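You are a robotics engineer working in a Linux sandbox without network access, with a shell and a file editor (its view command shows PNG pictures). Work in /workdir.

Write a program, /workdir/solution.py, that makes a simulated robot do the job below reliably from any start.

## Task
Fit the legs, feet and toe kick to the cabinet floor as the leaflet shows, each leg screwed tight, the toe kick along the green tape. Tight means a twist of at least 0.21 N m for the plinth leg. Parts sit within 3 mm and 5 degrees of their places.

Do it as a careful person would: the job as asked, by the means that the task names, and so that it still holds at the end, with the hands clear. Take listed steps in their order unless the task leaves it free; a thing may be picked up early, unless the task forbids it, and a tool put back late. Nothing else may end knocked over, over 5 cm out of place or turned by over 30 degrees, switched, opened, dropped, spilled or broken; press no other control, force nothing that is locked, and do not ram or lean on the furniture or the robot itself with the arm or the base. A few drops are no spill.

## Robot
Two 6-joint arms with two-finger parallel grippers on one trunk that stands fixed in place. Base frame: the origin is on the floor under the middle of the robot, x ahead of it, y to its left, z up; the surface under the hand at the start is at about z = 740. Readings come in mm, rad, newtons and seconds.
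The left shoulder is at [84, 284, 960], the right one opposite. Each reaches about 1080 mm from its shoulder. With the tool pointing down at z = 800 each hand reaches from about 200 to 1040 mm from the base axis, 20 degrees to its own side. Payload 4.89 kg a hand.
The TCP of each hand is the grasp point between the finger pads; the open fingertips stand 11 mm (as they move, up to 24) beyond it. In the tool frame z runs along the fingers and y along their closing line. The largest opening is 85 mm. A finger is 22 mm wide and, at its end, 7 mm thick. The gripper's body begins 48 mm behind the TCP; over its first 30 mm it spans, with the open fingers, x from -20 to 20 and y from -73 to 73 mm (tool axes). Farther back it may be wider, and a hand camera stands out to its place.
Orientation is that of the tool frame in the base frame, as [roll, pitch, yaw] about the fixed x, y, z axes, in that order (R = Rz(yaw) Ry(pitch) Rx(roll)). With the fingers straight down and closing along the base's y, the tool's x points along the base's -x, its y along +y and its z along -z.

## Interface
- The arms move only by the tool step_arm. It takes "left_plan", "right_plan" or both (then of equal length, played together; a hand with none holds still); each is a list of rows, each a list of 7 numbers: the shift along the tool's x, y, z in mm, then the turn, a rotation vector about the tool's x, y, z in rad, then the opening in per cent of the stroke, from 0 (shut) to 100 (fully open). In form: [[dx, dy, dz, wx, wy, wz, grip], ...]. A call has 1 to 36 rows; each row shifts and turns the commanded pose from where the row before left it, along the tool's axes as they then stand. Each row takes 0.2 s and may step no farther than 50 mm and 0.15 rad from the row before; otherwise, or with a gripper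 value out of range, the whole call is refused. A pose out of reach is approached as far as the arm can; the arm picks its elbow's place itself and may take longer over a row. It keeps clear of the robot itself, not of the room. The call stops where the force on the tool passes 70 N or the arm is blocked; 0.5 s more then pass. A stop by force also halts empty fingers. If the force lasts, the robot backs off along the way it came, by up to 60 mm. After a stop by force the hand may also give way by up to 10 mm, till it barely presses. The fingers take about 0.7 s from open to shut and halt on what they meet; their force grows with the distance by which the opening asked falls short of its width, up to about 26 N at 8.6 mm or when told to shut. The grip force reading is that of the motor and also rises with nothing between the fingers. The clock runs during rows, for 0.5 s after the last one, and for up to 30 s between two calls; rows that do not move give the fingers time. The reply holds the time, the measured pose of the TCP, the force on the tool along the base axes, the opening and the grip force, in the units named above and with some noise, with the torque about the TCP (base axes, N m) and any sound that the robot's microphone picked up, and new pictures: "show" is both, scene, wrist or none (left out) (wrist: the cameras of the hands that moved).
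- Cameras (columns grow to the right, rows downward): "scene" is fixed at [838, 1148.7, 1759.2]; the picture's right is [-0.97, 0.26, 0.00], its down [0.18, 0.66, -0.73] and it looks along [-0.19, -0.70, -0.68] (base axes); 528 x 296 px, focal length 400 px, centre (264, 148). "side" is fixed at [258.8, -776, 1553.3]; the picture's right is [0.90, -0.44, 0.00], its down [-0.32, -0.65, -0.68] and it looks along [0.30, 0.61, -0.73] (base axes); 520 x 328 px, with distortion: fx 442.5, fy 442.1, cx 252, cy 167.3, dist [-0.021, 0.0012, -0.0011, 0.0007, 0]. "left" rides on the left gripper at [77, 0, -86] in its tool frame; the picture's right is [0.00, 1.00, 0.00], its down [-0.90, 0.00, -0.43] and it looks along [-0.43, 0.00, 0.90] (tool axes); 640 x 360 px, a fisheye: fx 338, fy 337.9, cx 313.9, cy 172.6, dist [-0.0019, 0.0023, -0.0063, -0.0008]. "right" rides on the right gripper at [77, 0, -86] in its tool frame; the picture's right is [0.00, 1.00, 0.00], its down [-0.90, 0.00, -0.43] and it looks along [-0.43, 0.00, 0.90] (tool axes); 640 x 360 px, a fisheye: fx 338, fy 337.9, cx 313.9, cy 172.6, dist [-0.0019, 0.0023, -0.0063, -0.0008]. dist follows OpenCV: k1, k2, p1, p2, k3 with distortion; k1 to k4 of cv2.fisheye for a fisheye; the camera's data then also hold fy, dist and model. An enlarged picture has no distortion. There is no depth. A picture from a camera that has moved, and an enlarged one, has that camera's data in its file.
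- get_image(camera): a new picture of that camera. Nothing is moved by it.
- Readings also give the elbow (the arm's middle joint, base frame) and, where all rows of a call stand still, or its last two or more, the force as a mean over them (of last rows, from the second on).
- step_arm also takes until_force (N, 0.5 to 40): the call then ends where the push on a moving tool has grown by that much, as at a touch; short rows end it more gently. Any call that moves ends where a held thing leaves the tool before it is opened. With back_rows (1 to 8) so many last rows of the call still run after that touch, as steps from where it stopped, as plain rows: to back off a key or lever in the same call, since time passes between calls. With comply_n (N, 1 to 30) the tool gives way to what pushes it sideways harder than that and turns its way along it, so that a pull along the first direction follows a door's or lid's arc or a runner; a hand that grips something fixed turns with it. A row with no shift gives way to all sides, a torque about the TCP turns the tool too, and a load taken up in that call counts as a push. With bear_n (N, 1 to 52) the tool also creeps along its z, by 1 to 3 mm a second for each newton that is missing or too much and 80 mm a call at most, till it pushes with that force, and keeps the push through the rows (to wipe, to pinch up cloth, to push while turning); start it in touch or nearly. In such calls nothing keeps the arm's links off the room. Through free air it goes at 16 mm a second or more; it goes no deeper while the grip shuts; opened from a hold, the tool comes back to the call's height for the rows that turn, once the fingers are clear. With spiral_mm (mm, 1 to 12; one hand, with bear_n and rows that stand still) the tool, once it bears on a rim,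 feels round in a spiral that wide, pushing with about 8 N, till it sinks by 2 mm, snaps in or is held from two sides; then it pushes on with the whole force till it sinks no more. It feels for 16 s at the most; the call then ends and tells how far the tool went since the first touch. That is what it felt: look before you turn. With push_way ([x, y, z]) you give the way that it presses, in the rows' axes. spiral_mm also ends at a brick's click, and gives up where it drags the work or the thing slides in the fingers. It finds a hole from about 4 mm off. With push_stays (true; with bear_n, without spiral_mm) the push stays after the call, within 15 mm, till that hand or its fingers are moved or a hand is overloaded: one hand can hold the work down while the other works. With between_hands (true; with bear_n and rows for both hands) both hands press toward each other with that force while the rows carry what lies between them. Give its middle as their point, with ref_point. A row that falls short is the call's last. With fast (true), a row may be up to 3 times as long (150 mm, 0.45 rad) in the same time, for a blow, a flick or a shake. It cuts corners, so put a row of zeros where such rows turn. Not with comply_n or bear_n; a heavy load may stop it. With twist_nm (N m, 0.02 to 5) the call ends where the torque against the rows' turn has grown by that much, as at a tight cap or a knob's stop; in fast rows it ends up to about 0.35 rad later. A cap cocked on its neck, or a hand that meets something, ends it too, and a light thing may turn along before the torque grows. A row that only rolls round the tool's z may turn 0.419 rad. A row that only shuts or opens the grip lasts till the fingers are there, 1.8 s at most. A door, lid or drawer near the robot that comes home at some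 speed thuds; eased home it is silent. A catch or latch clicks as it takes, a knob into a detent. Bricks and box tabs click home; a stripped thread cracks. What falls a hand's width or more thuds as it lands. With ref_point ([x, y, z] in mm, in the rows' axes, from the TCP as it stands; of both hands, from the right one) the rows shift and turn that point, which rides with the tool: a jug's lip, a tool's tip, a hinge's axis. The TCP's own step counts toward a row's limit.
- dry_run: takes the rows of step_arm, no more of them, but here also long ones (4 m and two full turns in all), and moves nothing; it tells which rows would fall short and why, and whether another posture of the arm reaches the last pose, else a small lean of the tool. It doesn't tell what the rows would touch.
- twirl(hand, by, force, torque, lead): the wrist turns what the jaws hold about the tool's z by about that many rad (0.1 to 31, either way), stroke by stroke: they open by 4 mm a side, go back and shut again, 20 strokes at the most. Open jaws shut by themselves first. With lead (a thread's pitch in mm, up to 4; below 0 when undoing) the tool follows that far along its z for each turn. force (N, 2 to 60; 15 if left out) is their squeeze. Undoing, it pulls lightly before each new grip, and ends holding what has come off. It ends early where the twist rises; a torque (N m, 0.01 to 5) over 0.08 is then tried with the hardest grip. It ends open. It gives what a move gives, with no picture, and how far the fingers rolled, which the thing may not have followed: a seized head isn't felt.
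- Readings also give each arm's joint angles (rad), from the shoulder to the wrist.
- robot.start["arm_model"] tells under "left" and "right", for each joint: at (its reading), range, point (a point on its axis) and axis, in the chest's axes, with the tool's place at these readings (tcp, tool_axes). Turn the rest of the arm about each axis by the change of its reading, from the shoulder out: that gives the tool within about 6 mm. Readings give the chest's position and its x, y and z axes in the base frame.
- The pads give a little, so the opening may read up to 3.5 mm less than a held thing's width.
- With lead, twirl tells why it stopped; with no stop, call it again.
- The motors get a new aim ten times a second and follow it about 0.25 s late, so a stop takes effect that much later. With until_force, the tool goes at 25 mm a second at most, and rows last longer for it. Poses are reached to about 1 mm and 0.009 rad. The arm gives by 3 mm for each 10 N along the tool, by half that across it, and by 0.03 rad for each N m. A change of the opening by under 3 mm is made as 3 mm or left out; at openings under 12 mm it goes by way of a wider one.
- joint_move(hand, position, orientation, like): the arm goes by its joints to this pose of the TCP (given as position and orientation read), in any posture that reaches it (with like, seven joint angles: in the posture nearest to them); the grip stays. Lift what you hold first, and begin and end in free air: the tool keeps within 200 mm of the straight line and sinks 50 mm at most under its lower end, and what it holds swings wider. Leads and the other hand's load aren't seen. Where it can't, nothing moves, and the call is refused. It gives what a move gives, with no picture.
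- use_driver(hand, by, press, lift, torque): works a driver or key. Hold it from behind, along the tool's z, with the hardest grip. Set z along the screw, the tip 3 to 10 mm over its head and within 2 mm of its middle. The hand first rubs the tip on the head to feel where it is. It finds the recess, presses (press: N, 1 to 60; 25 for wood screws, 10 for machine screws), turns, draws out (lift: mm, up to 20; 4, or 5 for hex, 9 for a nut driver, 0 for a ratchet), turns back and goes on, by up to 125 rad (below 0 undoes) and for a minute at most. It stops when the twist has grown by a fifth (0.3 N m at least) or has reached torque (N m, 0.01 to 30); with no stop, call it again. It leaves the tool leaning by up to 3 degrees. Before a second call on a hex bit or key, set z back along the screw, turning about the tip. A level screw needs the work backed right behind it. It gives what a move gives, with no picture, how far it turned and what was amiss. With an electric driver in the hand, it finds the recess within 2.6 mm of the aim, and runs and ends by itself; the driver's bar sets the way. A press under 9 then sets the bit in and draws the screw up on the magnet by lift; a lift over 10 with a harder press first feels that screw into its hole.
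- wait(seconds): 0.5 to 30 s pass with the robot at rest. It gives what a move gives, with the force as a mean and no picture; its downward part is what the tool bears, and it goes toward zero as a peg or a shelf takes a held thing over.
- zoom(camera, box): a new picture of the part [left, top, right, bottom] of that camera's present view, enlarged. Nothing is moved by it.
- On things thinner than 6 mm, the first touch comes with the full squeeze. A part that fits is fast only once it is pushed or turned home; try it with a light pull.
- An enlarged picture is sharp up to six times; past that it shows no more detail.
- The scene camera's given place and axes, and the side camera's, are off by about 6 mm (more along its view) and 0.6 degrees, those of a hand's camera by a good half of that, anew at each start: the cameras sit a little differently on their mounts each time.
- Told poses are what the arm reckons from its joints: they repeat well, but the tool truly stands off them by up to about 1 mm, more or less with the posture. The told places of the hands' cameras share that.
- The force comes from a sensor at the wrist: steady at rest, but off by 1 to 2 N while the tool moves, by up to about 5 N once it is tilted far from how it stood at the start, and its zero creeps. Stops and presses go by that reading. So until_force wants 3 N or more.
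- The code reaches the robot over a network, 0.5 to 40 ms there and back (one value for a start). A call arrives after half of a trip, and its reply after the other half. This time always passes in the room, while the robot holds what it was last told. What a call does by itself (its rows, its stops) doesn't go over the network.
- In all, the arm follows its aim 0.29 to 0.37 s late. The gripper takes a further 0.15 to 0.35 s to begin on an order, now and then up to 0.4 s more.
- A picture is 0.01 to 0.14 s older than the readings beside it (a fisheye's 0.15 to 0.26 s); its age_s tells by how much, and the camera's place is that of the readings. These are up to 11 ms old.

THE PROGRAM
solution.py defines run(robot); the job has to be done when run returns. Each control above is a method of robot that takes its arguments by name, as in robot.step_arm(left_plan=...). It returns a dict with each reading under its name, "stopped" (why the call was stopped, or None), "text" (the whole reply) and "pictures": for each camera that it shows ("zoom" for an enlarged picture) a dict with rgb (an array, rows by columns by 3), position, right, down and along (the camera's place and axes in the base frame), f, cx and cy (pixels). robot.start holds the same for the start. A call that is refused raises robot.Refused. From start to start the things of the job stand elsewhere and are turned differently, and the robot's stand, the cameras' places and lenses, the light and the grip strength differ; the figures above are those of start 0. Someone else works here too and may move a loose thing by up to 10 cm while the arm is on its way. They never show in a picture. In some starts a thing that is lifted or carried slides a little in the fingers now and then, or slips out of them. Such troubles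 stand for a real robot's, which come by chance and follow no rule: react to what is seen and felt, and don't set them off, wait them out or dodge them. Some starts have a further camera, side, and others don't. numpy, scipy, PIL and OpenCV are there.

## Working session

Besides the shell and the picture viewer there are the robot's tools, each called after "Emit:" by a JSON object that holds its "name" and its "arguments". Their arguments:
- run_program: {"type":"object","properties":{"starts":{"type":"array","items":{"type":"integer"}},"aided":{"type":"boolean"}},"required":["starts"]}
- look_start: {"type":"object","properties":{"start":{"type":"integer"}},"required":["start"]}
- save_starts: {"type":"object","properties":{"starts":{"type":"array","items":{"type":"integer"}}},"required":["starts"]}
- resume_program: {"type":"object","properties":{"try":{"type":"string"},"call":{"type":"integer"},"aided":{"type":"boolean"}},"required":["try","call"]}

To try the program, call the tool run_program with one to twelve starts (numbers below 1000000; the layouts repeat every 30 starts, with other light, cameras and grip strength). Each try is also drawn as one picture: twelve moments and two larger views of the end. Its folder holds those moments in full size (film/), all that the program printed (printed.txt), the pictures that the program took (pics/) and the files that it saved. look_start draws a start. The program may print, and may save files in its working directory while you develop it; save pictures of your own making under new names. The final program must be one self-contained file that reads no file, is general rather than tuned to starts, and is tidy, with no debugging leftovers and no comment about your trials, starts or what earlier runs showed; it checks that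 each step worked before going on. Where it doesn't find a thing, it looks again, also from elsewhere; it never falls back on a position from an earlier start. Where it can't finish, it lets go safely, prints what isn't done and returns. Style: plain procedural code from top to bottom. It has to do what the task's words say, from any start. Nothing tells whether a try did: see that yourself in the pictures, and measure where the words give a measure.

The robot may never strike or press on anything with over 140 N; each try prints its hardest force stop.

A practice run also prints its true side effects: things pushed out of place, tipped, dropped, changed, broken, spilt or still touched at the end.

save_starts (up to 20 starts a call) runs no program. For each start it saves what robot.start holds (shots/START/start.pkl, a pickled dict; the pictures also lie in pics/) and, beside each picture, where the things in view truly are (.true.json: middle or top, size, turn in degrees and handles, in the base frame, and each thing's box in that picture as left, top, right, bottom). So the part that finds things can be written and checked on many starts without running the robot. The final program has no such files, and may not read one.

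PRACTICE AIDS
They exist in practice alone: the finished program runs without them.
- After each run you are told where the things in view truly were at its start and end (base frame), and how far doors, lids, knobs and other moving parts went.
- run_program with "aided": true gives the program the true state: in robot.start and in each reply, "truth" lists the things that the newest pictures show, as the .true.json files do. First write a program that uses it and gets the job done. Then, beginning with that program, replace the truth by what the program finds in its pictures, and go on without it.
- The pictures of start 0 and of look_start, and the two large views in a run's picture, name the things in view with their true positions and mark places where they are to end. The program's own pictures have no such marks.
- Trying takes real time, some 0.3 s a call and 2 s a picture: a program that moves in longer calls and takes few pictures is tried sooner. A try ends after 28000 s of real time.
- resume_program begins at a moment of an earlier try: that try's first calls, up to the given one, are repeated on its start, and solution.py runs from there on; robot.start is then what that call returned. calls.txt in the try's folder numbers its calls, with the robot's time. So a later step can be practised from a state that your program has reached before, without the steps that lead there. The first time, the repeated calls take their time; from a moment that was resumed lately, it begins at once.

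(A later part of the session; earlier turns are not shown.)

```bash
cd /workdir; cat dev/e_vision.py dev/f_search.py
```

```text
# ---------------------------------------------------------------- pictures

CAMERA = shift(76.8, 0, -86) @ turn(y=-25.47 * DEG) @ turn(z=90 * DEG)


def finger_tip(opening):
    """How far the fingertips stand beyond the TCP."""
    return math.sqrt(57.15 ** 2 - (opening / 2 - 5) ** 2) - 32.8


def develop(picture, hand, tool, opening):
    image = cv2.GaussianBlur(picture['rgb'].astype(np.float32), (0, 0), 0.8)
    image = np.sqrt(image / np.percentile(image[::8, ::8], 75, axis=(0, 1)).clip(1).astype(np.float32))
    view = dict(image=image, hand=hand, tool=tool, f=picture['f'],
                centre=np.array([picture['cx'], picture['cy']]) - 0.5, free=np.zeros(image.shape[:2], np.uint8))
    view['free'][4:-4, 4:-4] = 1
    inner, tip = opening / 2 - 0.7, finger_tip(opening) + 1
    for side in (-1, 1):
        for half, thick, back, front in ((12, 15, 40, 0), (20, 35, 70, 38)):
            box = itertools.product((-half, half), (side * inner, side * (inner + thick)), (tip - back, tip - front))
            blot(view['free'], view, carry(tool, list(box)))
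    return view


def eye(view):
    return view['tool'] @ CAMERA @ arms[view['hand']]['mount']


def project(view, points):
    seen = carry(inverse(eye(view)), points)
    return seen[..., :2] / seen[..., 2:].clip(1) * view['f'] + view['centre']


def blot(mask, view, points):
    cv2.fillConvexPoly(mask, cv2.convexHull(project(view, points).round().clip(-9999, 9999).astype(np.int32)), 0)


def sample(image, pixels, mode=cv2.INTER_LINEAR):
    grid = pixels.astype(np.float32).reshape(len(pixels), -1, 2)
    return cv2.remap(image, grid, None, mode).reshape(pixels.shape[:-1] + image.shape[2:])


def outline(view, kind, pose, others=()):
    """The edges that the camera would see of a thing at this pose: points, their pixels and the pixels' normals."""
    sight, size = np.linspace(middle(kind, pose), eye(view)[:3, 3], 20), norm(SHAPES[kind]['half'])
    hidden = [(other['kind'], inverse(other['pose']) @ pose) for other in others if gap(sight, size, [other]) < 0]
    edges = visible_edges(kind, carry(inverse(pose), eye(view)[:3, 3]), hidden)
    points = carry(pose, edges[:, :3])
    pixels = project(view, points)
    along = project(view, points + edges[:, 3:] @ pose[:3, :3].T) - pixels
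    seen = in_sight(view, points)
    return points[seen], pixels[seen], along[seen, ::-1] * (1, -1) / norm(along[seen])[:, None]


def in_sight(view, points):
    """Which points lie in the picture and not behind a finger."""
    column, row = project(view, points).round().astype(int).T
    return view['free'][row.clip(0, view['free'].shape[0] - 1), column.clip(0, view['free'].shape[1] - 1)] > 0


def find_edges(view, pixels, normals, reach):
    """For each pixel, the way along its normal to the likeliest edge, and a weight from 0 to 1."""
    steps = np.arange(-reach - 2, reach + 3)
    grid = pixels[:, None] + steps[:, None] * normals[:, None]
    aside = 1.5 * normals[:, None, ::-1] * (1, -1)
    one, mid, other = (sample(view['image'], grid + k * aside) for k in (-1, 0, 1))
    profile = (one + mid + other) / 3
    across = norm(profile[:, 2:] - profile[:, :-2]) / 2
    along = norm(other - one)[:, 2:-2] / 3
    before, here, after = across[:, :-2], across[:, 1:-1], across[:, 2:]
    worth = (here >= before) * (here > after) * (here > 2 * along) * here ** 2 / (here ** 2 + 0.015 ** 2)
    best = np.arange(len(pixels)), (worth * (1 - 0.6 * abs(steps[2:-2]) / reach)).argmax(1)
    bend = (2 * here - before - after)[best].clip(1e-6)
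    return best[1] - reach + ((after - before)[best] / (2 * bend)).clip(-0.5, 0.5), worth[best]


def edge_terms(view, kind, pose, reach, others=()):
    """Edge points, the directions in which the picture pulls them, how far (mm), and their weights."""
    points, pixels, normals = outline(view, kind, pose, others)
    if len(points) == 0:
        return points, points, np.zeros(0), np.zeros(0)
    camera = eye(view)
    depth = (points - camera[:3, 3]) @ camera[:3, 2]
    scale = view['f'] / depth.mean()
    reach = max(2, round(reach * scale))
    miss, weight = find_edges(view, pixels, normals, reach)
    slant = -((pixels - view['centre']) * normals).sum(1) / view['f']
    pull = np.column_stack([normals, slant]) @ camera[:3, :3].T * (view['f'] / depth / scale)[:, None]
    return points, pull, miss / scale, weight


def levers(points, pull, frame):
    """How the edge points follow small shifts and turns in the given frame."""
    return np.hstack([pull @ frame[:3, :3], np.cross(points - frame[:3, 3], pull) @ frame[:3, :3]])


def robust_step(lever, miss, weight, reach, slack, so_far):
    step = np.zeros(len(slack))
    for width in (reach, reach / 2, reach / 3, reach / 4):
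        trust = weight / (1 + ((miss - lever @ step) / width) ** 2) ** 2
        step = np.linalg.solve(lever.T @ (lever * trust[:, None]) + np.diag(slack ** -2.0),
                               lever.T @ (miss * trust) - so_far / slack ** 2)
    return step


def fit(views, kind, pose, slack, reaches=(3, 2, 1, 0.7), axes=np.eye(4), others=()):
    """Moves the pose till its edges lie on the pictures'. Gives it with the share of its edges that were found.

    slack tells how freely it shifts along (mm) and turns about (degrees) the given axes.
    """
    slack, moved = np.array(slack) * (1, 1, 1, DEG, DEG, DEG), np.zeros(6)
    for reach in reaches:
        terms = [edge_terms(view, kind, pose, reach, others) for view in views]
        points, pull, miss, weight = (np.concatenate(part) for part in zip(*terms))
        if len(points) < 20:
            return pose, 0.0
        frame = axes.copy()
        frame[:3, 3] = middle(kind, pose)
        lever = levers(points, pull, frame)
        step = robust_step(lever, miss, weight, reach, slack, moved)
        pose = frame @ shift(*step[:3]) @ turn(*step[3:]) @ inverse(frame) @ pose
        moved += step
    return pose, float(np.mean(np.minimum(2 * weight, 1) * (abs(miss - lever @ step) < reach)))


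def calibrate(hand, views, floor):
    """Finds how the camera sits on the hand, together with the floor's pose, from views around the floor."""
    slack = np.array([3, 3, 4, 0.5 * DEG, 0.5 * DEG, 0.5 * DEG, 20, 20, 0.3, 1e-6, 1e-6, 5 * DEG])
    moved = np.zeros(12)
    for reach in (9, 7, 5, 3, 2, 1.5, 1.5):
        terms = []
        for view in views:
            points, pull, miss, weight = edge_terms(view, 'floor', floor, reach)
            terms.append((np.hstack([-levers(points, pull, eye(view)), levers(points, pull, floor)]), miss, weight))
        lever, miss, weight = (np.concatenate(part) for part in zip(*terms))
        step = robust_step(lever, miss, weight, reach + 1.5, slack, moved)
        arms[hand]['mount'] = arms[hand]['mount'] @ shift(*step[:3]) @ turn(*step[3:6])
        floor = floor @ shift(*step[6:9]) @ turn(*step[9:])
        moved += step
    return floor, float(np.mean(np.minimum(2 * weight, 1) * (abs(miss) < reach)))


# ---------------------------------------------------------------- finding things in pictures

WORKTOP = (230, -790), (1150, 790)   # the stretch of table that the arms reach
PLAIN = 1.15   # a match that is better than this needs no second look


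def edge_field(view, grid):
    """For each pixel, how plainly an edge runs there, as a vector at twice its direction in the table's plane."""
    camera = eye(view)
    scale = view['f'] * -camera[2, 2] / (camera[2, 3] - TABLE)
    image = cv2.GaussianBlur(view['image'], (0, 0), 0.4 * scale)
    across, down = (cv2.Sobel(image, cv2.CV_32F, k, 1 - k, scale=max(1, scale) / 8) for k in (1, 0))
    field = ((down + 1j * across) ** 2).sum(2)
    free = view['free'].copy()
    for wall in every('wall'):
        beside = carry(inverse(wall['pose']), camera[:3, 3])[1]
        blot(free, view, carry(wall['pose'], list(itertools.product((-15, 60), (beside - 400, beside + 400), (0,)))))
    for leaflet in every('leaflet'):
        blot(free, view, corners('leaflet', leaflet['pose'] @ shift(-5))[:4])
    field = field / (abs(field) + 0.025 ** 2) * np.exp(2j * math.atan2(camera[1, 0], camera[0, 0])) * free
    return cv2.GaussianBlur(np.dstack([field.real, field.imag, free]).astype(np.float32), (0, 0), 0.65 * grid * scale)


def chart(views, low, high, grid=2.5):
    """A map of the pictures' edges over a stretch of the table; its layers, one for each height, are made on demand."""
    views = [view for view in views if eye(view)[2, 2] < -0.8] or views
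    return dict(views=views, fields=[edge_field(view, grid) for view in views], low=np.array(low, float), grid=grid,
                size=tuple(int(side / grid) for side in np.subtract(high, low)), layers={})


def rectify(view, image, origin, grid, size, height):
    """The image laid out on a level plane at this height over the table; columns run along x, rows along y."""
    plane = np.array([[grid, 0, origin[0]], [0, grid, origin[1]], [0, 0, TABLE + height], [0, 0, 1]])
    lens = np.array([[view['f'], 0, view['centre'][0], 0], [0, view['f'], view['centre'][1], 0], [0, 0, 1, 0]])
    return cv2.warpPerspective(image, lens @ inverse(eye(view)) @ plane, size, flags=cv2.INTER_LINEAR | cv2.WARP_INVERSE_MAP)


def layer(area, height):
    if height not in area['layers']:
        total = sum(rectify(view, field, area['low'], area['grid'], area['size'], height)
                    for view, field in zip(area['views'], area['fields']))
        area['layers'][height] = total[..., :2] / np.maximum(total[..., 2:], 1.5)
    return area['layers'][height]


def likeness(area, kind, pose):
    """How well the thing's edges match the map, for each place of its middle."""
    camera = np.array([0, 0, 450.0])
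    edges = visible_edges(kind, carry(inverse(pose), camera))
    points, along = carry(pose, edges[:, :3]), edges[:, 3:] @ pose[:3, :3].T
    heights = np.round(points[:, 2] / 4).astype(int)
    along = along - (camera - points) * (along[:, 2] / (camera - points)[:, 2])[:, None]
    double = 2 * np.arctan2(along[:, 1], along[:, 0])
    cells = np.round(points[:, :2] / area['grid']).astype(int)
    reach, total, count = abs(cells).max(), 0, 0
    for height in np.unique(heights):
        here = heights == height
        if here.mean() > 0.06:
            stamp = np.zeros((2 * reach + 1, 2 * reach + 1, 2), np.float32)
            np.add.at(stamp, (cells[here, 1] + reach, cells[here, 0] + reach),
                      np.stack([np.cos(double[here]), np.sin(double[here])], 1))
            wide = cv2.copyMakeBorder(layer(area, 4 * height), *[reach] * 4, cv2.BORDER_CONSTANT)
            total, count = total + cv2.matchTemplate(wide, stamp, cv2.TM_CCORR), count + here.sum()
    return total / count


def guesses(area, kind, heights):
    """The likeliest poses on the map for each way in which the thing can rest, the best first."""
    found = []
    step = min(15, 1.3 * area['grid'] / SHAPES[kind]['half'].max() / DEG * 2)
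    for (attitude, period), height in itertools.product(RESTS[kind], heights):
        poses = [shift(z=height) @ turn(z=yaw * DEG) @ resting(kind, attitude) for yaw in np.arange(0, period, step)]
        best, which = np.zeros(area['size'][::-1], np.float32), np.zeros(area['size'][::-1], int)
        for number, pose in enumerate(poses):
            score = likeness(area, kind, pose)
            which[score > best] = number
            best = np.maximum(best, score)
        for row, column in np.argwhere((best == cv2.dilate(best, np.ones((9, 9)))) & (best > 0.12)):
            place = area['low'] + area['grid'] * np.array([column, row])
            found.append((best[row, column], shift(*place, TABLE) @ poses[which[row, column]]))
    return sorted(found, key=lambda guess: -guess[0])


def best_views(views, kind, pose, count=4):
    points = carry(pose, core(kind)[:40])
    worth = [in_sight(view, points).mean() - norm(eye(view)[:2, 3] - points.mean(0)[:2]) / 2000 for view in views]
    return [views[k] for k in np.argsort(worth)[::-1][:count] if worth[k] > min(0.2, max(worth) - 0.01)]


def colour(views, kind, pose):
    """Brightness and redness of what the pictures show there, against the table's."""
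    points = carry(pose, core(kind))
    red, green, _ = np.vstack([sample(view['image'], project(view, points))[in_sight(view, points)]
                               for view in views] + [np.ones(3)]).T.clip(0.05) ** 2
    return np.median(green), np.median(red / green)


def has_colour(views, kind, pose):
    bright, red = colour(views, kind, pose)
    return KIT[kind][1] < bright < KIT[kind][2] and KIT[kind][3] < red < KIT[kind][4]


def overlaps(kind, pose, others):
    for other in others:
        apart, between = norm(middle(kind, pose) - middle(other['kind'], other['pose'])), inverse(other['pose']) @ pose
        if apart < norm(SHAPES[kind]['half']) + norm(SHAPES[other['kind']]['half']):
            inside = (distance(other['kind'], carry(between, core(kind))),
                      distance(kind, carry(inverse(between), core(other['kind']))))
            if apart < 15 or max(np.mean(depth < 0) for depth in inside) > 0.08:
                return True
    return False


def best_fit(views, kind, starts, *settings, doubt=0.0, **options):
    """The best of the fits from these starts; each mm away from the first start counts against a fit by doubt."""
    fits = [fit(views, kind, start, *settings, **options) for start in starts]
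    return max(fits, key=lambda fitted: fitted[1] - doubt * strayed(kind, fitted[0], starts[0]))


def evidence(views, kind, pose, others):
    """How many more edges the pictures show near this pose than chance would give."""
    pose, share = fit(views, kind, pose, (4, 4, 2, 3, 3, 6), (1.5, 1.2, 1), others=others)
    return (share - 0.4) * sum(len(outline(view, kind, pose, others)[0]) for view in views)


def candidates(area, kind, count, heights):
    """Poses at which the pictures may show such a thing, with how plainly they do."""
    found = []
    slack = (5, 5, 1, 4, 4, 8) if kind == 'foot' else (5, 5, 1 if kind == 'board' else 0.01, 0.01, 0.01, 8)
    spreads = dict(leaflet=[[shift(y=y) for y in range(-45, 46, 15)]],
                   board=[[shift(x) @ turn(z=yaw * DEG) for x in (-12, 0, 12) for yaw in (-1.5, 1.5)],
                          [shift(y=y) @ flip for y in range(-60, 61, 15) for flip in (UPRIGHT, FLIPS['board'])]])
    for score, pose in guesses(area, kind, heights)[:600]:
        if overlaps(kind, pose, things + [dict(kind=kind, pose=plain) for worth, plain in found if worth > PLAIN]):
            continue
        views = best_views(area['views'], kind, pose)
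        if has_colour(views, kind, pose):
            for spread in spreads.get(kind, [[UPRIGHT]]):
                pose, share = best_fit(views, kind, pose @ spread, slack, (3 * area['grid'], 4, 2, 1.2), others=things)
            found.append((share + score, pose))
            if len(found) >= count:
                break
    return found
```

```bash
cd /workdir; cat dev/g_move.py dev/h_stock.py
```

```text
# ---------------------------------------------------------------- moving clear of things

def lattice(x, y, z, pitch, radius):
    axes = [np.linspace(low, high, math.ceil(abs(high - low) / pitch) + 1) for low, high in (x, y, z)]
    return [(a, b, c, radius) for a, b, c in itertools.product(*axes) if a in x or b in y or c in z]


@functools.lru_cache(None)
def hand_balls(opening):
    """Fingers, knuckles, body and camera as balls (x, y, z, radius) in the tool frame."""
    inner, tip, wide = opening / 2, finger_tip(opening), 62 + 0.15 * opening
    finger = np.array(lattice((-11, 11), (inner, inner + 7.5), (tip - 4, tip), 4, 0)
                      + lattice((-11, 11), (inner, inner + 7.5), (tip - 38, tip - 9), 7.5, 0)
                      + lattice((-8, 8), (inner + 13.5, inner + 13.5), (tip - 39, tip - 7), 6, 0.5)
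                      + lattice((-16, 16), (inner + 4, inner + 31), (tip - 60, tip - 44), 11, 2)
                      + [(x, y, z, 6.5) for x in (-12, 0, 12) for y, z in np.linspace((12.7, -77), (inner + 7.7, tip - 44), 12)[:-1]])
    body = (lattice((-19, 19), (-wide, wide), (-100, -51), 17, 3) + lattice((62, 98), (-15, 15), (-121, -87), 18, 5)
            + lattice((-55, -30), (-15, 15), (-125, -88), 19, 5) + [(0, 0, z, 47) for z in range(-130, -230, -30)])
    return np.vstack([finger, finger * (1, -1, 1, 1), body])


def arm_balls(joints):
    return np.vstack([np.linspace(joints[0], joints[1], 3), np.linspace(joints[1], joints[2], 3),
                      np.linspace(joints[2], joints[3], 7), np.linspace(joints[4], joints[5], 7)])


def other_hand(hand):
    return HANDS[hand == 'left']


def parking(hand):
    base = arms[hand]['base']
    return shift(base[0] + 280, 1.6 * base[1], TABLE + 340) @ DOWN


def is_parked(hand):
    return norm(tool_pose(hand)[:3, 3] - parking(hand)[:3, 3]) < 20


def clearance(hand, pose, opening, others, load=None, spare=0.1):
    """The least room that hand, arm and load have at this pose; far below 0 if it is out of reach."""
    solved = solve_arm(hand, pose, spare)
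    if solved is None:
        return -100.0
    balls, links = hand_balls(round(opening)), arm_balls(solved[1])
    points, radii = np.vstack([carry(pose, balls[:, :3]), links]), np.append(balls[:, 3], np.full(len(links), 66))
    if load:
        held = carry(pose @ inverse(load['grip']), SHAPES[load['kind']]['edges'][::3, :3])
        held = np.vstack([held, held - (0, 0, 12)])   # it may sag in the fingers
        points, radii = np.vstack([points, held]), np.append(radii, np.zeros(len(held)))
    idle = other_hand(hand)
    waiting = tool_pose(idle) if arms[idle]['load'] else parking(idle)
    joints = solve_arm(idle, waiting, 0)[1]
    beside = np.vstack([arm_balls(joints), np.linspace(joints[0], carry(waiting, (0, 0, -40)), 4)])
    apart = (norm(np.vstack([points[::12], links])[:, None] - beside).min(1) - np.append(radii[::12], [66] * len(links)))
    return gap(points, radii, others, min(30, (points[:, 2] - radii).min() - TABLE, apart.min() - 105))


def go(robot, hand, pose, step=45.0, rest=0, exact=False):
    """Moves straight to the pose through free air and rests there for some rows."""
    for attempt in range(3):
        reply = follow(robot, hand, way(hand, tool_pose(hand), pose, step) + [pose] * max(rest, exact))
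        if reply['stopped']:
            raise Trouble(reply['stopped'])
        short = norm(tool_pose(hand)[:3, 3] - pose[:3, 3]) + 40 * norm(turn_between(tool_pose(hand), pose))
        if short < (0.9 if exact else 7):
            return
    if short > 4:
        raise Trouble(f'the {hand} arm falls short of its aim')


def within_reach(hand, pose):
    """The pose, drawn toward the arm's base as far as need be; None if that doesn't help."""
    inward = arms[hand]['base'][:2] - pose[:2, 3]
    nearer = (shift(*inward * far / norm(inward)) @ pose for far in range(0, 200, 20))
    return next((one for one in nearer if solve_arm(hand, one, 0.05)), None)


def routes(hand, start, goal):
    """Lists of stops on the way to the goal: straight there, or up, across and down, or that by way of the arm's front."""
    yield [goal]
    base = arms[hand]['base']
    for detour, rise in itertools.product((False, True), (0, 30, 60, 100, 150, 220, -80)):
        height = max(start[2, 3], goal[2, 3]) + rise
        up, over = (within_reach(hand, shift(z=max(height - end[2, 3], 0)) @ end) for end in (start, goal))
        if up is not None and over is not None:
            yield [up] + [shift(base[0] + 450, 0.6 * base[1], height) @ DOWN] * detour + [over, goal]


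def travel(robot, hand, goal, rest=1):
    """Takes the first route to the goal that keeps clear of all things, and rests there for some rows."""
    start, load, opening = tool_pose(hand), arms[hand]['load'], now[hand + '_gripper_width']
    tight = [(end, clearance(hand, end, opening, all_but(load), load, 0) - 3) for end in (start, goal)]

    def free(pose):
        need = min(18, *(room + 0.1 * norm(pose[:2, 3] - end[:2, 3]) for end, room in tight))
        return clearance(hand, pose, opening, all_but(load), load, 0.02) > need

    for stops in routes(hand, start, goal):
        path = [start]
        for stop in stops:
            if not np.allclose(path[-1], stop):
                path += way(hand, path[-1], stop, 16 if load else 22, 0.065)
        if all(free(pose) for pose in path[1:]):
            reply = follow(robot, hand, path[2:-1:2] + [goal] * (1 + rest))
            if reply['stopped']:
                raise Trouble(reply['stopped'])
            if norm(tool_pose(hand)[:3, 3] - goal[:3, 3]) > 8:
                go(robot, hand, goal, rest=rest)
            return
    raise Trouble(f'the {hand} arm finds no free way')


def park(robot, hand):
    """Takes an empty hand out of the other's way."""
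    if not arms[hand]['load'] and not is_parked(hand):
        travel(robot, hand, parking(hand))


def set_fingers(robot, hand, opening):
    arms[hand]['opening'] = opening
    note(robot.step_arm(**{hand + '_plan': [[0, 0, 0, 0, 0, 0, opening / 0.85]]}))
    return now[hand + '_gripper_width']


# ---------------------------------------------------------------- looking

def snap(robot, hand, points, margin=0.0):
    """An enlarged picture of these points from where the hand stands."""
    lens = robot.start['pictures'][hand]
    seen = carry(inverse(tool_pose(hand) @ CAMERA), points)
    aside = norm(seen[:, :2]).clip(1e-6)
    pixels = seen[:, :2] * (lens['f'] * np.arctan2(aside, seen[:, 2]) / aside)[:, None] + (lens['cx'], lens['cy'])
    size = np.array(lens['rgb'].shape[1::-1])
    low, high = pixels.min(0).clip(0, size), pixels.max(0).clip(0, size)
    half = np.clip((high - low).max() / 2 + margin * lens['f'] / norm(seen).mean(), 55, 0.46 * size[1])
    centre = ((low + high) / 2).clip(half, size - half)
    picture = robot.zoom(camera=hand, box=[*map(float, centre - half), *map(float, centre + half)])['pictures']['zoom']
    tool = tool_pose(hand)
    axes = np.array([picture['right'], picture['down'], picture['along']]).T
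    tool[:3, :3] = Rotation.from_matrix(axes @ CAMERA[:3, :3].T).as_matrix()
    return develop(picture, hand, tool, now[hand + '_gripper_width'])


def viewpoint(hand, points, away, lean=0, heading=None, ignore=None):
    """A free pose from which the camera sees the points, near the lean (degrees from above) and heading asked for."""
    target, roll = (points.min(0) + points.max(0)) / 2, solve_arm(hand, tool_pose(hand), 0)[0][5]
    options = []
    for yaw, tip, more in itertools.product(np.arange(0, 360, 20) * DEG, (0, -12, 12, 25, 38), (0, 70)):
        pose = turn(z=yaw + (heading or 0)) @ turn(y=(25.47 - lean - tip) * DEG) @ DOWN
        pose[:3, 3] = target - carry(pose @ CAMERA, (0, 0, away + more))
        solved = solve_arm(hand, pose)
        if solved:
            turning = abs(solved[0][5] - roll) if heading is None else 5 * abs(wrap(yaw))
            options.append((turning + 0.15 * abs(tip) + 0.03 * more + 0.05 * max(solved[1][0, 0] - 800, 0), pose))
    best, least = None, np.inf
    for cost, pose in sorted(options, key=lambda option: option[0]):
        if cost < least and clearance(hand, pose, 85, things) > 25:
            rays = carry(pose @ CAMERA, (0, 0, 0)) - points[::max(1, len(points) // 12)]
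            tall = [thing for thing in all_but(ignore) if thing['kind'] in ('board', 'leaflet', 'leg')]
            cost += sum(gap(carry(pose @ CAMERA, (0, 0, 0)) - np.linspace(0.2, 0.95, 30)[:, None] * ray, 0, tall, 5) < 3
                        for ray in rays)
            if cost < least:
                best, least = pose, cost
    if best is None:
        raise Trouble(f'the {hand} camera finds no place to look from')
    return best


def look(robot, hand, points, away, margin, **wishes):
    park(robot, other_hand(hand))
    travel(robot, hand, viewpoint(hand, np.array(points), away, **wishes), rest=4)
    if arms[hand]['opening'] < 85:
        set_fingers(robot, hand, 85)
    return snap(robot, hand, points, margin)


def survey(robot, hand, lean=0):
    """Overlapping pictures of this hand's half of the table."""
    side = np.sign(arms[hand]['base'][1])
    spots = [(x, y) for x, order in ((420, 1), (660, -1), (900, 1)) for y in (110, 340, 570)[::order]]
    return [look(robot, hand, [(x, side * y, TABLE)], 440, 300, lean=lean) for x, y in spots]


def floor_guesses(views):
    """Where the floor may lie, from the green tape."""
    origin, size = np.array([200, -800]), (500, 800)
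    total = 0
    for view in views:
        red, green, blue = np.log(view['image'] + 0.2).transpose(2, 0, 1)
        total = total + rectify(view, np.dstack([2 * green - red - blue, 0 * red + 1]) * view['free'][..., None],
                                origin, 2, size, FLOOR_TOP)
    green = cv2.GaussianBlur(total[..., 0] / np.maximum(total[..., 1], 1), (0, 0), 1)
    tape = (green > (np.median(green) + np.percentile(green, 99.8)) / 2).astype(np.uint8)
    contour = max(cv2.findContours(tape, cv2.RETR_EXTERNAL, cv2.CHAIN_APPROX_NONE)[0], key=cv2.contourArea)
    centre, (wide, long), angle = cv2.minAreaRect(contour)
    return [shift(*origin + 2 * np.array(centre), TABLE) @ turn(z=(angle + 90 * (wide > long) + flip) * DEG)
            @ shift(-113, aside) for flip in (0, 180) for aside in range(-24, 25, 8)]


def settle_floor(views, poses):
    return best_fit(views, 'floor', poses, (9, 9, 0.01, 0.01, 0.01, 3), (8, 5, 3))[0]


def calibrate_on_floor(robot, hand, floor, views):
    """Looks at the floor from several sides, and corrects this arm's camera and readings to agree with it."""
    for extra in (0, 25):
        for heading, lean, away in ((140, 5, 400), (70, 42, 380), (0, 45, 380), (-70, 42, 380), (-140, 5, 400)):
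            views.append(look(robot, hand, corners('floor', floor['pose']), away, 15, lean=lean, heading=(heading + extra) * DEG))
        first = settle_floor(views[-5:], [floor['pose'] @ shift(x, y) for x in (-6, 0, 6) for y in (-8, 0, 8)])
        pose, share = calibrate(hand, views, first)
        if share > 0.5:
            floor['pose'] = floor.setdefault('seat', shift(z=TABLE - pose[2, 3]) @ pose)
            arms[hand]['correction'] = floor['pose'][:3, 3] - pose[:3, 3]
            for view in views:
                view['tool'] = shift(*arms[hand]['correction']) @ view['tool']
            return
        arms[hand]['mount'] = np.eye(4)
    raise Trouble(f'the {hand} camera could not be calibrated on the cabinet floor')


# ---------------------------------------------------------------- taking stock

def hand_for(point):
    """The hand that is at work, if the point is within its easy reach, or else the nearer one."""
    far = {hand: norm(arms[hand]['base'][:2] - point[:2]) for hand in HANDS}
    return min(HANDS, key=lambda hand: far[hand] - 300 * (far[hand] < 800 and not is_parked(hand)))


def inspect(robot, part):
    """Looks closely at a thing from two sides and corrects its pose; False if it isn't there."""
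    kind, pose = part['kind'], part['pose']
    hand = hand_for(middle(kind, pose))
    outward = bearing(middle(kind, pose) - arms[hand]['base'])
    headings = [outward - 50 * DEG, outward + 50 * DEG]
    if kind == 'board' or abs(pose[2, 2]) < 0.3:
        axis = pose[:3, 0 if kind == 'board' else 2]
        headings = [bearing(axis), bearing(-axis)]
    away = max(250, 2.1 * SHAPES[kind]['half'].max())
    views = [look(robot, hand, corners(kind, pose), away, 15, lean=32, heading=heading, ignore=part) for heading in headings]
    others, slack = all_but(part), (4, 4, 2, 3, 3, 6)
    starts = [shift(x, y) @ pose for x, y in ((0, 0), (6, 0), (-6, 0), (0, 6), (0, -6))]
    pose, share = best_fit(views, kind, starts, slack, (6, 4, 2, 1.2), others=others)
    if kind in FLIPS:
        pose = max((pose, pose @ FLIPS[kind]), key=lambda start: evidence(views, kind, start, others))
    pose, share = best_fit(views, kind, [pose], slack, (1.5, 1, 0.7), others=others)
    if share < (0.5 if has_colour(views, kind, pose) else 0.8):
        return False
    if tilt(pose) < 1.5:
        pose = shift(*middle(kind, pose)) @ turn(z=bearing(pose[:, 0])) @ shift(*-SHAPES[kind]['middle'])
    part['pose'] = pose
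    return True


def missing(kind):
    return KIT[kind][0] - len(every(kind))


def find(robot, area, kinds, heights=(0,)):
    """Adds the things of these kinds that the map shows; doubtful ones get a closer look."""
    found = [(worth, kind, pose) for kind in kinds if missing(kind)
             for worth, pose in candidates(area, kind, missing(kind) + 4, heights)]
    for worth, kind, pose in sorted(found, key=lambda candidate: -candidate[0]):
        if missing(kind) and worth > 0.6 and not overlaps(kind, pose, things):
            thing = dict(kind=kind, pose=pose)
            if worth > PLAIN or kind not in PLACES or inspect(robot, thing) and not overlaps(kind, thing['pose'], things):
                things.append(thing)


def find_fixtures(robot, views):
    floor = every('floor')[0]['pose']
    find(robot, chart(views, floor[:2, 3] + (130, -600), floor[:2, 3] + (600, 600), 4), ['leaflet'])
    if every('leaflet') and not every('wall'):
        back = carry(inverse(floor), corners('leaflet', every('leaflet')[0]['pose']))[:, 0].max()
        wall, share = best_fit([view for view in views if eye(view)[0, 3] > 750], 'wall',
                               [floor @ shift(back + x) for x in range(0, 100, 12)], (9, 0.01, 0.01, 0.01, 0.01, 0.5),
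                               (7, 4, 2), others=things)
        things.append(dict(kind='wall', pose=wall @ shift(-8) if share > 0.5 else floor @ shift(back)))
    find(robot, chart(views, *WORKTOP, 4), ['leg_rack', 'foot_rack'])


def find_parts(robot, views, heights=(0,)):
    find(robot, chart(views, *WORKTOP, 4), ['board'], (*heights, 4))
    area = chart(views, *WORKTOP)
    find(robot, area, ['hanger', 'leg'], heights)
    find(robot, area, ['socket', 'foot'], (*heights, 6))
    for board in every('board'):
        if missing('stand') and board['pose'][2, 3] > TABLE + 2:
            under = shift(*board['pose'][:2, 3], TABLE) @ turn(z=bearing(board['pose'][:, 1]))
            pose, _ = best_fit(best_views(views, 'stand', under, 6), 'stand', [under @ shift(x) for x in range(-40, 41, 10)],
                               (2, 2, 0.01, 0.01, 0.01, 1), (5, 3, 2, 1.2), others=things)
            things.append(dict(kind='stand', pose=pose))
    find(robot, area, ['stand'])
    find(robot, area, ['hanger', 'leg', 'socket', 'foot'], (*heights, 6))


def take_stock(robot):
    seen = {hand: survey(robot, hand) for hand in HANDS}
    views = seen['left'] + seen['right']
    floor = dict(kind='floor', pose=settle_floor(views, floor_guesses(views)))
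    things.append(floor)
    for hand in HANDS[::-1]:
        calibrate_on_floor(robot, hand, floor, seen[hand])
    views = seen['left'] + seen['right']
    for lean in (0, 15):
        if lean and any(missing(kind) for kind in KIT):
            views += survey(robot, 'left', lean) + survey(robot, 'right', lean)
        find_fixtures(robot, views)
        find_parts(robot, views)
    spread = [corners(thing['kind'], thing['pose'])[:, :2] for thing in things if thing['kind'] != 'wall']
    now['table'] = cv2.convexHull(np.vstack(spread).astype(np.float32))


def still_there(views, part):
    kind, pose = part['kind'], part['pose']
    views = best_views(views, kind, pose)
    share = fit(views, kind, pose, (1, 1, 1, 1, 1, 1), (2, 1.2), others=all_but(part))[1]
    return share > (0.55 if has_colour(views, kind, pose) else 0.8)


def search_table(robot, lean=8):
    views = survey(robot, 'left', lean) + survey(robot, 'right', lean)
    for part in loose_parts():
        if not still_there(views, part):
            things[:] = all_but(part)
    find_parts(robot, views, (0, 16, 24))


def locate(robot, part):
    """Finds just where a part is: at its last place, else around there, else anywhere on the table."""
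    if inspect(robot, part):
        return
    kind, spot = part['kind'], np.append(middle(part['kind'], part['pose'])[:2], TABLE)
    things[:] = all_but(part)
    hand = hand_for(spot)
    outward = bearing(spot - arms[hand]['base'])
    if kind != 'board':
        views = [look(robot, hand, [spot], 340, 300, lean=15, heading=outward + aside * DEG) for aside in (-110, 0, 110)]
        find(robot, chart(views, spot[:2] - 190, spot[:2] + 190), [kind], (0, 6, 16, 24))
    if missing(kind):
        search_table(robot)
    raise Trouble(f'a {kind} was not where it had been')
```

```bash
cd /workdir; cat dev/i_plan.py dev/j_hand.py
```

```text
# ---------------------------------------------------------------- choosing a grip

HOVER = 55.0
MOST_LEAN = 78.0   # degrees
TIPPED = turn(y=70 * DEG)   # from here a part that is let go falls upright


@functools.lru_cache(None)
def grips(kind):
    """The ways to hold a part, as tool poses in its own frame, with its width and the length on which the pads bear."""
    tools, sizes = [], []
    for width, frame, yaws, wall, heights, depths in HOLDS[kind]:
        tip, axis = finger_tip(width), [(0, 0, z) for z in np.arange(*wall, 0.5)]
        turns = frame @ np.array([turn(z=yaw * DEG) for yaw in yaws])
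        for height, depth, lean in itertools.product(heights, depths, range(-180, 180, 15)):
            tool = shift(z=height) @ turn(y=lean * DEG) @ DOWN @ shift(z=depth - tip)
            x, _, z = carry(inverse(tool), axis).T
            length = 0.5 * np.sum((abs(x) < 10) & (z < tip - 1) & (z > tip - 36))
            if length >= 4:
                tools.append(turns @ tool)
                sizes += [(width, length)] * len(turns)
    return np.vstack(tools), *np.transpose(sizes)


def above(tool, height):
    """The tool's pose, raised in the plane of its pads."""
    up = (0, 0, 1) - tool[2, 1] * tool[:3, 1]
    return shift(*up * height / norm(up)) @ tool


def awkwardness(tools):
    """A cost that grows as the tool leans and as its closing line leaves the level."""
    lean, slant = tilt(tools @ DOWN), np.arcsin(abs(tools[..., 2, 1]).clip(0, 1)) / DEG
    return np.where((lean < MOST_LEAN) & (slant < 37), (lean / 45) ** 2 + (slant / 14) ** 2, np.inf)


def finger_room(hand, width, tool, rise, others):
    """A cost for the lack of room at this pose and on the way down to it, and the best opening."""
    best = np.inf, 0
    if not solve_arm(hand, above(tool, rise + 20)) or (shut := clearance(hand, tool, width, others)) < 0.7:
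        return best
    for cost, extra in ((0, 18), (0.4, 10), (1.3, 5)):
        if cost + 4 / shut < best[0]:
            rooms = [clearance(hand, above(tool, height), width + extra, others) for height in (0, rise / 3, rise)]
            if min(rooms) > 0.7:
                best = min(best, (cost + 4 / min(shut, *rooms) + 4 / min(rooms[1:]), width + extra))
    return best


def twins(kind, grip):
    """Turns of a part about its own axis that make no difference."""
    if kind in ('leg', 'foot'):
        return np.array([turn(z=yaw * DEG - bearing(grip[:, 1])) for yaw in range(0, 360, 30)])
    return np.array([UPRIGHT, turn(z=math.pi)] if kind == 'socket' else [UPRIGHT])


def plan_move(part, ends, rise):
    """The easiest way to take a part to one of these poses, which it enters from rise above; None if there is none."""
    kind, others, known = part['kind'], all_but(part), {}
    tools, widths, lengths = grips(kind)
    costs = awkwardness(part['pose'] @ tools) + 10 / lengths.clip(0, 20)
    if kind == 'leg':   # seen end on, it wouldn't show how it sits in the fingers
        cameras = (tools @ CAMERA)[:, :3, 3] - SHAPES[kind]['middle']
        costs += 3 * (abs(cameras[:, 2]) > 0.87 * norm(cameras))
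    for tried in part.get('tried', ()):
        costs += 0.4 * (norm(tools[:, :3, 3] - tried[:3, 3]) < 8) + 0.4 * (abs(tools[:, :3, 1] @ tried[:3, 1]) > 0.9)
    lean = np.min([abs(tilt(tools @ DOWN) - tilt(end)) for end in ends], 0)
    least = np.where(lean < MOST_LEAN, (lean / 45) ** 2, np.inf)
    best = dict(cost=30)
    for number in np.argsort(costs + least):
        grip, width = tools[number], widths[number]
        if costs[number] + least[number] + 2 >= best['cost']:
            break
        fingers = hand_balls(round(width + 3))
        if gap(carry(part['pose'] @ grip, fingers[:, :3]), fingers[:, 3], [part]) < 1.2:
            continue
        for hand in HANDS:
            cramped, opening = finger_room(hand, width, part['pose'] @ grip, HOVER, others)
            so_far = costs[number] + cramped + 0.7 * (hand != hand_for(part['pose'][:3, 3]))
            if so_far + least[number] + 0.5 >= best['cost']:
                continue
            goals = (np.array(ends)[:, None] @ twins(kind, grip)).reshape(-1, 4, 4)
            for goal, cost in zip(goals, so_far + awkwardness(goals @ grip)):
                if cost + 0.5 < best['cost']:
                    key = hand, (goal @ grip + 1e-4).round(2).tobytes()
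                    if key not in known:
                        known[key] = finger_room(hand, width, goal @ grip, max(rise, HOVER), others)
                    if cost + known[key][0] < best['cost']:
                        best = dict(cost=cost + known[key][0], hand=hand, grip=grip, width=width, opening=opening,
                                    end=goal, release=known[key][1], rise=rise)
    return best if 'hand' in best else None


def free_spots(part):
    """Roomy spots near the part and within easy reach, on the stretch of table that the things found have marked out."""
    size, spots = SHAPES[part['kind']]['half'].max(), []
    grid = [np.array([x, y, TABLE + 10]) for x in range(400, 860, 25) for y in range(-600, 601, 25)
            if cv2.pointPolygonTest(now['table'], (x, y), True) > 20]
    for spot in sorted(grid, key=lambda spot: 0.04 * norm(spot - part['pose'][:3, 3]) + 0.05 * abs(spot[0] - 550)
                       - gap(spot[None], size, all_but(part), 60)):
        if len(spots) < 3 and all(norm(spot - other) > 100 for other in spots):
            spots.append(spot)
    return spots


def plan_aside(part):
    """A way to set the part down on a free spot: upright, or else as much nearer to upright as the hand can turn it."""
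    kind = part['kind']
    for attitude in (UPRIGHT, turn(y=90 * DEG) if kind == 'leg' else TIPPED, part['pose']):
        poses = [turn(z=yaw * DEG) @ resting(kind, attitude) for yaw in range(0, 360, 30)]
        if attitude is UPRIGHT:
            poses = poses[:1] if kind in ('leg', 'foot') else poses
        elif attitude is not TIPPED:
            poses = sorted(poses, key=lambda pose: 3 * pose[0, 2] - pose[0, 0])[:3]   # its top toward the robot
        if plan := plan_move(part, [shift(*spot[:2], TABLE) @ pose for spot in free_spots(part) for pose in poses], 10):
            return dict(plan, tipped=attitude is TIPPED)
    return None


# ---------------------------------------------------------------- handling a part

def feel(robot, hand, pose, force):
    """Moves toward the pose, gently at both ends, till the push has grown by that force; gives how far it stays short."""
    fine = way(hand, tool_pose(hand), pose, 1.2)
    follow(robot, hand, fine[:-4][:10] + fine[12:-4:3] + fine[-4:], until_force=force)
    return norm(tool_pose(hand)[:3, 3] - pose[:3, 3])


def feel_around(robot, hand, force):
    """Bears down and circles till what the hand holds has found its way in."""
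    note(robot.step_arm(**{hand + '_plan': [[0] * 7] * 6}, bear_n=force, spiral_mm=4,
                        push_way=(-tool_pose(hand)[2, :3]).tolist()))


def is_held(hand, plan):
    return abs(now[hand + '_gripper_width'] - plan['width']) < 3


def let_go(robot, hand, opening, rise=HOVER):
    set_fingers(robot, hand, opening)
    arms[hand]['load'] = None
    go(robot, hand, above(tool_pose(hand), rise), 12)


def pick_up(robot, part, plan):
    hand, kind, tool = plan['hand'], part['kind'], part['pose'] @ plan['grip']
    park(robot, other_hand(hand))
    set_fingers(robot, hand, plan['opening'])
    travel(robot, hand, above(tool, HOVER), rest=4)
    if not still_there([snap(robot, hand, corners(kind, part['pose']), 10)], part):
        raise Trouble(f'the {kind} has been moved')
    if not follow(robot, hand, way(hand, tool_pose(hand), tool, 5), until_force=6)['stopped']:
        go(robot, hand, tool, exact=True)
        set_fingers(robot, hand, 0)
    if not is_held(hand, plan):
        let_go(robot, hand, plan['opening'])
        raise Trouble(f'the fingers have missed the {kind}')
    part['grip'] = inverse(part['pose']) @ tool_pose(hand)
    arms[hand]['load'] = part
    go(robot, hand, shift(z=HOVER) @ tool, 10)


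def see_load(robot, part, plan):
    """Finds how the part sits in the fingers. Gives its goal, as the same pictures show what it goes onto."""
    hand, kind, end, tool = plan['hand'], part['kind'], plan['end'], tool_pose(plan['hand'])
    pose = tool @ inverse(part['grip'])
    if not is_held(hand, plan):
        raise Trouble(f'the {kind} has slipped')
    if kind == 'board':
        helper = other_hand(hand)
        clip = carry(pose, [(-20, 125 * np.sign(arms[helper]['base'][1] * pose[1, 1]), 30)])
        views = [look(robot, helper, clip, 300, 110, lean=50, heading=bearing(pose[:, 0]) + aside * DEG) for aside in (-50, 50)]
        park(robot, helper)
    else:
        views = [snap(robot, hand, np.vstack([corners(kind, pose), corners(kind, end)]), 12)]
    closing = turn(z=bearing(part['grip'][:, 1]) - 90 * DEG)
    reaches, starts = (4, 2.5, 1.5, 0.8, 0.5), [pose @ turn(z=yaw * DEG) for yaw in (0, -7, 7)]
    pose, share = best_fit(views, kind, starts, (4, 1, 4, 0.001, 0.001, 4), reaches, axes=pose @ closing)
    starts = [above(tool, -sag) @ shift(aside) @ turn(y=swing / SHAPES[kind]['half'].max()) @ inverse(tool) @ pose
              for sag, aside, swing in itertools.product(range(0, 29, 7), (0, -6, 6), (0, -8, 8, -16, 16))]
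    slid, better = best_fit(views, kind, starts, (4, 1, 4, 0.001, 8, 4), reaches, axes=pose @ closing, doubt=0.006)
    if strayed(kind, slid, pose) > 1 and better > share + 0.02:
        pose, share = slid, better
    if share < 0.4:
        raise Trouble(f'the {kind} cannot be made out in the fingers')
    part['grip'] = inverse(pose) @ tool
    if base := plan.get('base'):
        others = [thing for thing in all_but(base) if thing is not part] + [dict(kind=kind, pose=pose)]
        seen, share = best_fit(views, base['kind'], [base['pose']], (1, 1, 0.5, 0.001, 0.001, 0.001), others=others)
        if share > 0.5:
            end = shift(*seen[:3, 3] - base['seat'][:3, 3]) @ end
    return end @ part['grip']


def tip_over(robot, part, plan):
    """Lets a part that stands tipped on the table fall upright between the fingers."""
    set_fingers(robot, plan['hand'], plan['release'])
    note(robot.wait(seconds=1))
    lowest = min(corners(part['kind'], part['pose']), key=lambda corner: corner[2])
    part['pose'] = shift(*lowest) @ turn(*-part['pose'][:3, 1] * tilt(TIPPED) * DEG) @ shift(*-lowest) @ part['pose']


def put_down(robot, part, plan):
    hand, rise = plan['hand'], plan['rise']
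    travel(robot, hand, shift(z=rise + 20) @ plan['end'] @ part['grip'], rest=4)
    for attempt in range(3):
        goal = see_load(robot, part, plan)
        go(robot, hand, shift(z=rise) @ goal, 10, exact=True)
        if feel(robot, hand, shift(z=-1) @ goal, 5) > 3 and 'base' in plan and is_held(hand, plan):
            feel_around(robot, hand, 6)
        if tool_pose(hand)[2, 3] < goal[2, 3] + 2.5:
            part['pose'] = plan['end']
            if plan.get('tipped'):
                tip_over(robot, part, plan)
            let_go(robot, hand, plan['release'], max(rise, HOVER))
            return
        go(robot, hand, shift(z=goal[2, 3] + rise + 20 - tool_pose(hand)[2, 3]) @ tool_pose(hand), 8, rest=4)
    raise Trouble(f'the {part["kind"]} does not go down')


def move_part(robot, part, plan):
    part.setdefault('tried', []).append(plan['grip'])
    pick_up(robot, part, plan)
    put_down(robot, part, plan)


def empty_hands(robot):
    """Puts back what a hand still holds; what has slipped out is expected on the table below."""
    for hand in HANDS:
        if part := arms[hand]['load']:
            if set_fingers(robot, hand, 0) > 4:
                travel(robot, hand, shift(z=HOVER) @ part['pose'] @ part['grip'])
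                feel(robot, hand, part['pose'] @ part['grip'], 5)
            else:
                part['pose'] = shift(*tool_pose(hand)[:2, 3], TABLE) @ resting(part['kind'], UPRIGHT)
            let_go(robot, hand, now[hand + '_gripper_width'] + 10)


def stand_back(robot):
    try:
        empty_hands(robot)
        for hand in HANDS:
            park(robot, hand)
    except (Trouble, robot.Refused) as trouble:
        print(f'The hands could not be parked: {trouble}.')


def screw_tight(robot, leg, seat):
    """Takes the leg from above and turns it till the twist is well over what counts as tight."""
    hand = hand_for(seat[:3, 3])
    tool = shift(*carry(seat, (0, 0, 86))) @ turn(z=bearing(seat[:3, 3] - arms[hand]['base'])) @ DOWN
    park(robot, other_hand(hand))
    set_fingers(robot, hand, 52)
    travel(robot, hand, above(tool, HOVER))
    tight = False
    if feel(robot, hand, tool, 6) < 2:
        for call in range(5):
            reply = note(robot.twirl(hand=hand, by=31, force=15, torque=0.28, lead=1.25))
            if tight := 'rose to the torque' in reply['text']:
                break
    let_go(robot, hand, 52)
    if not tight:
        raise Trouble('the leg has not become tight')
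    leg['pose'] = seat
    return True
```

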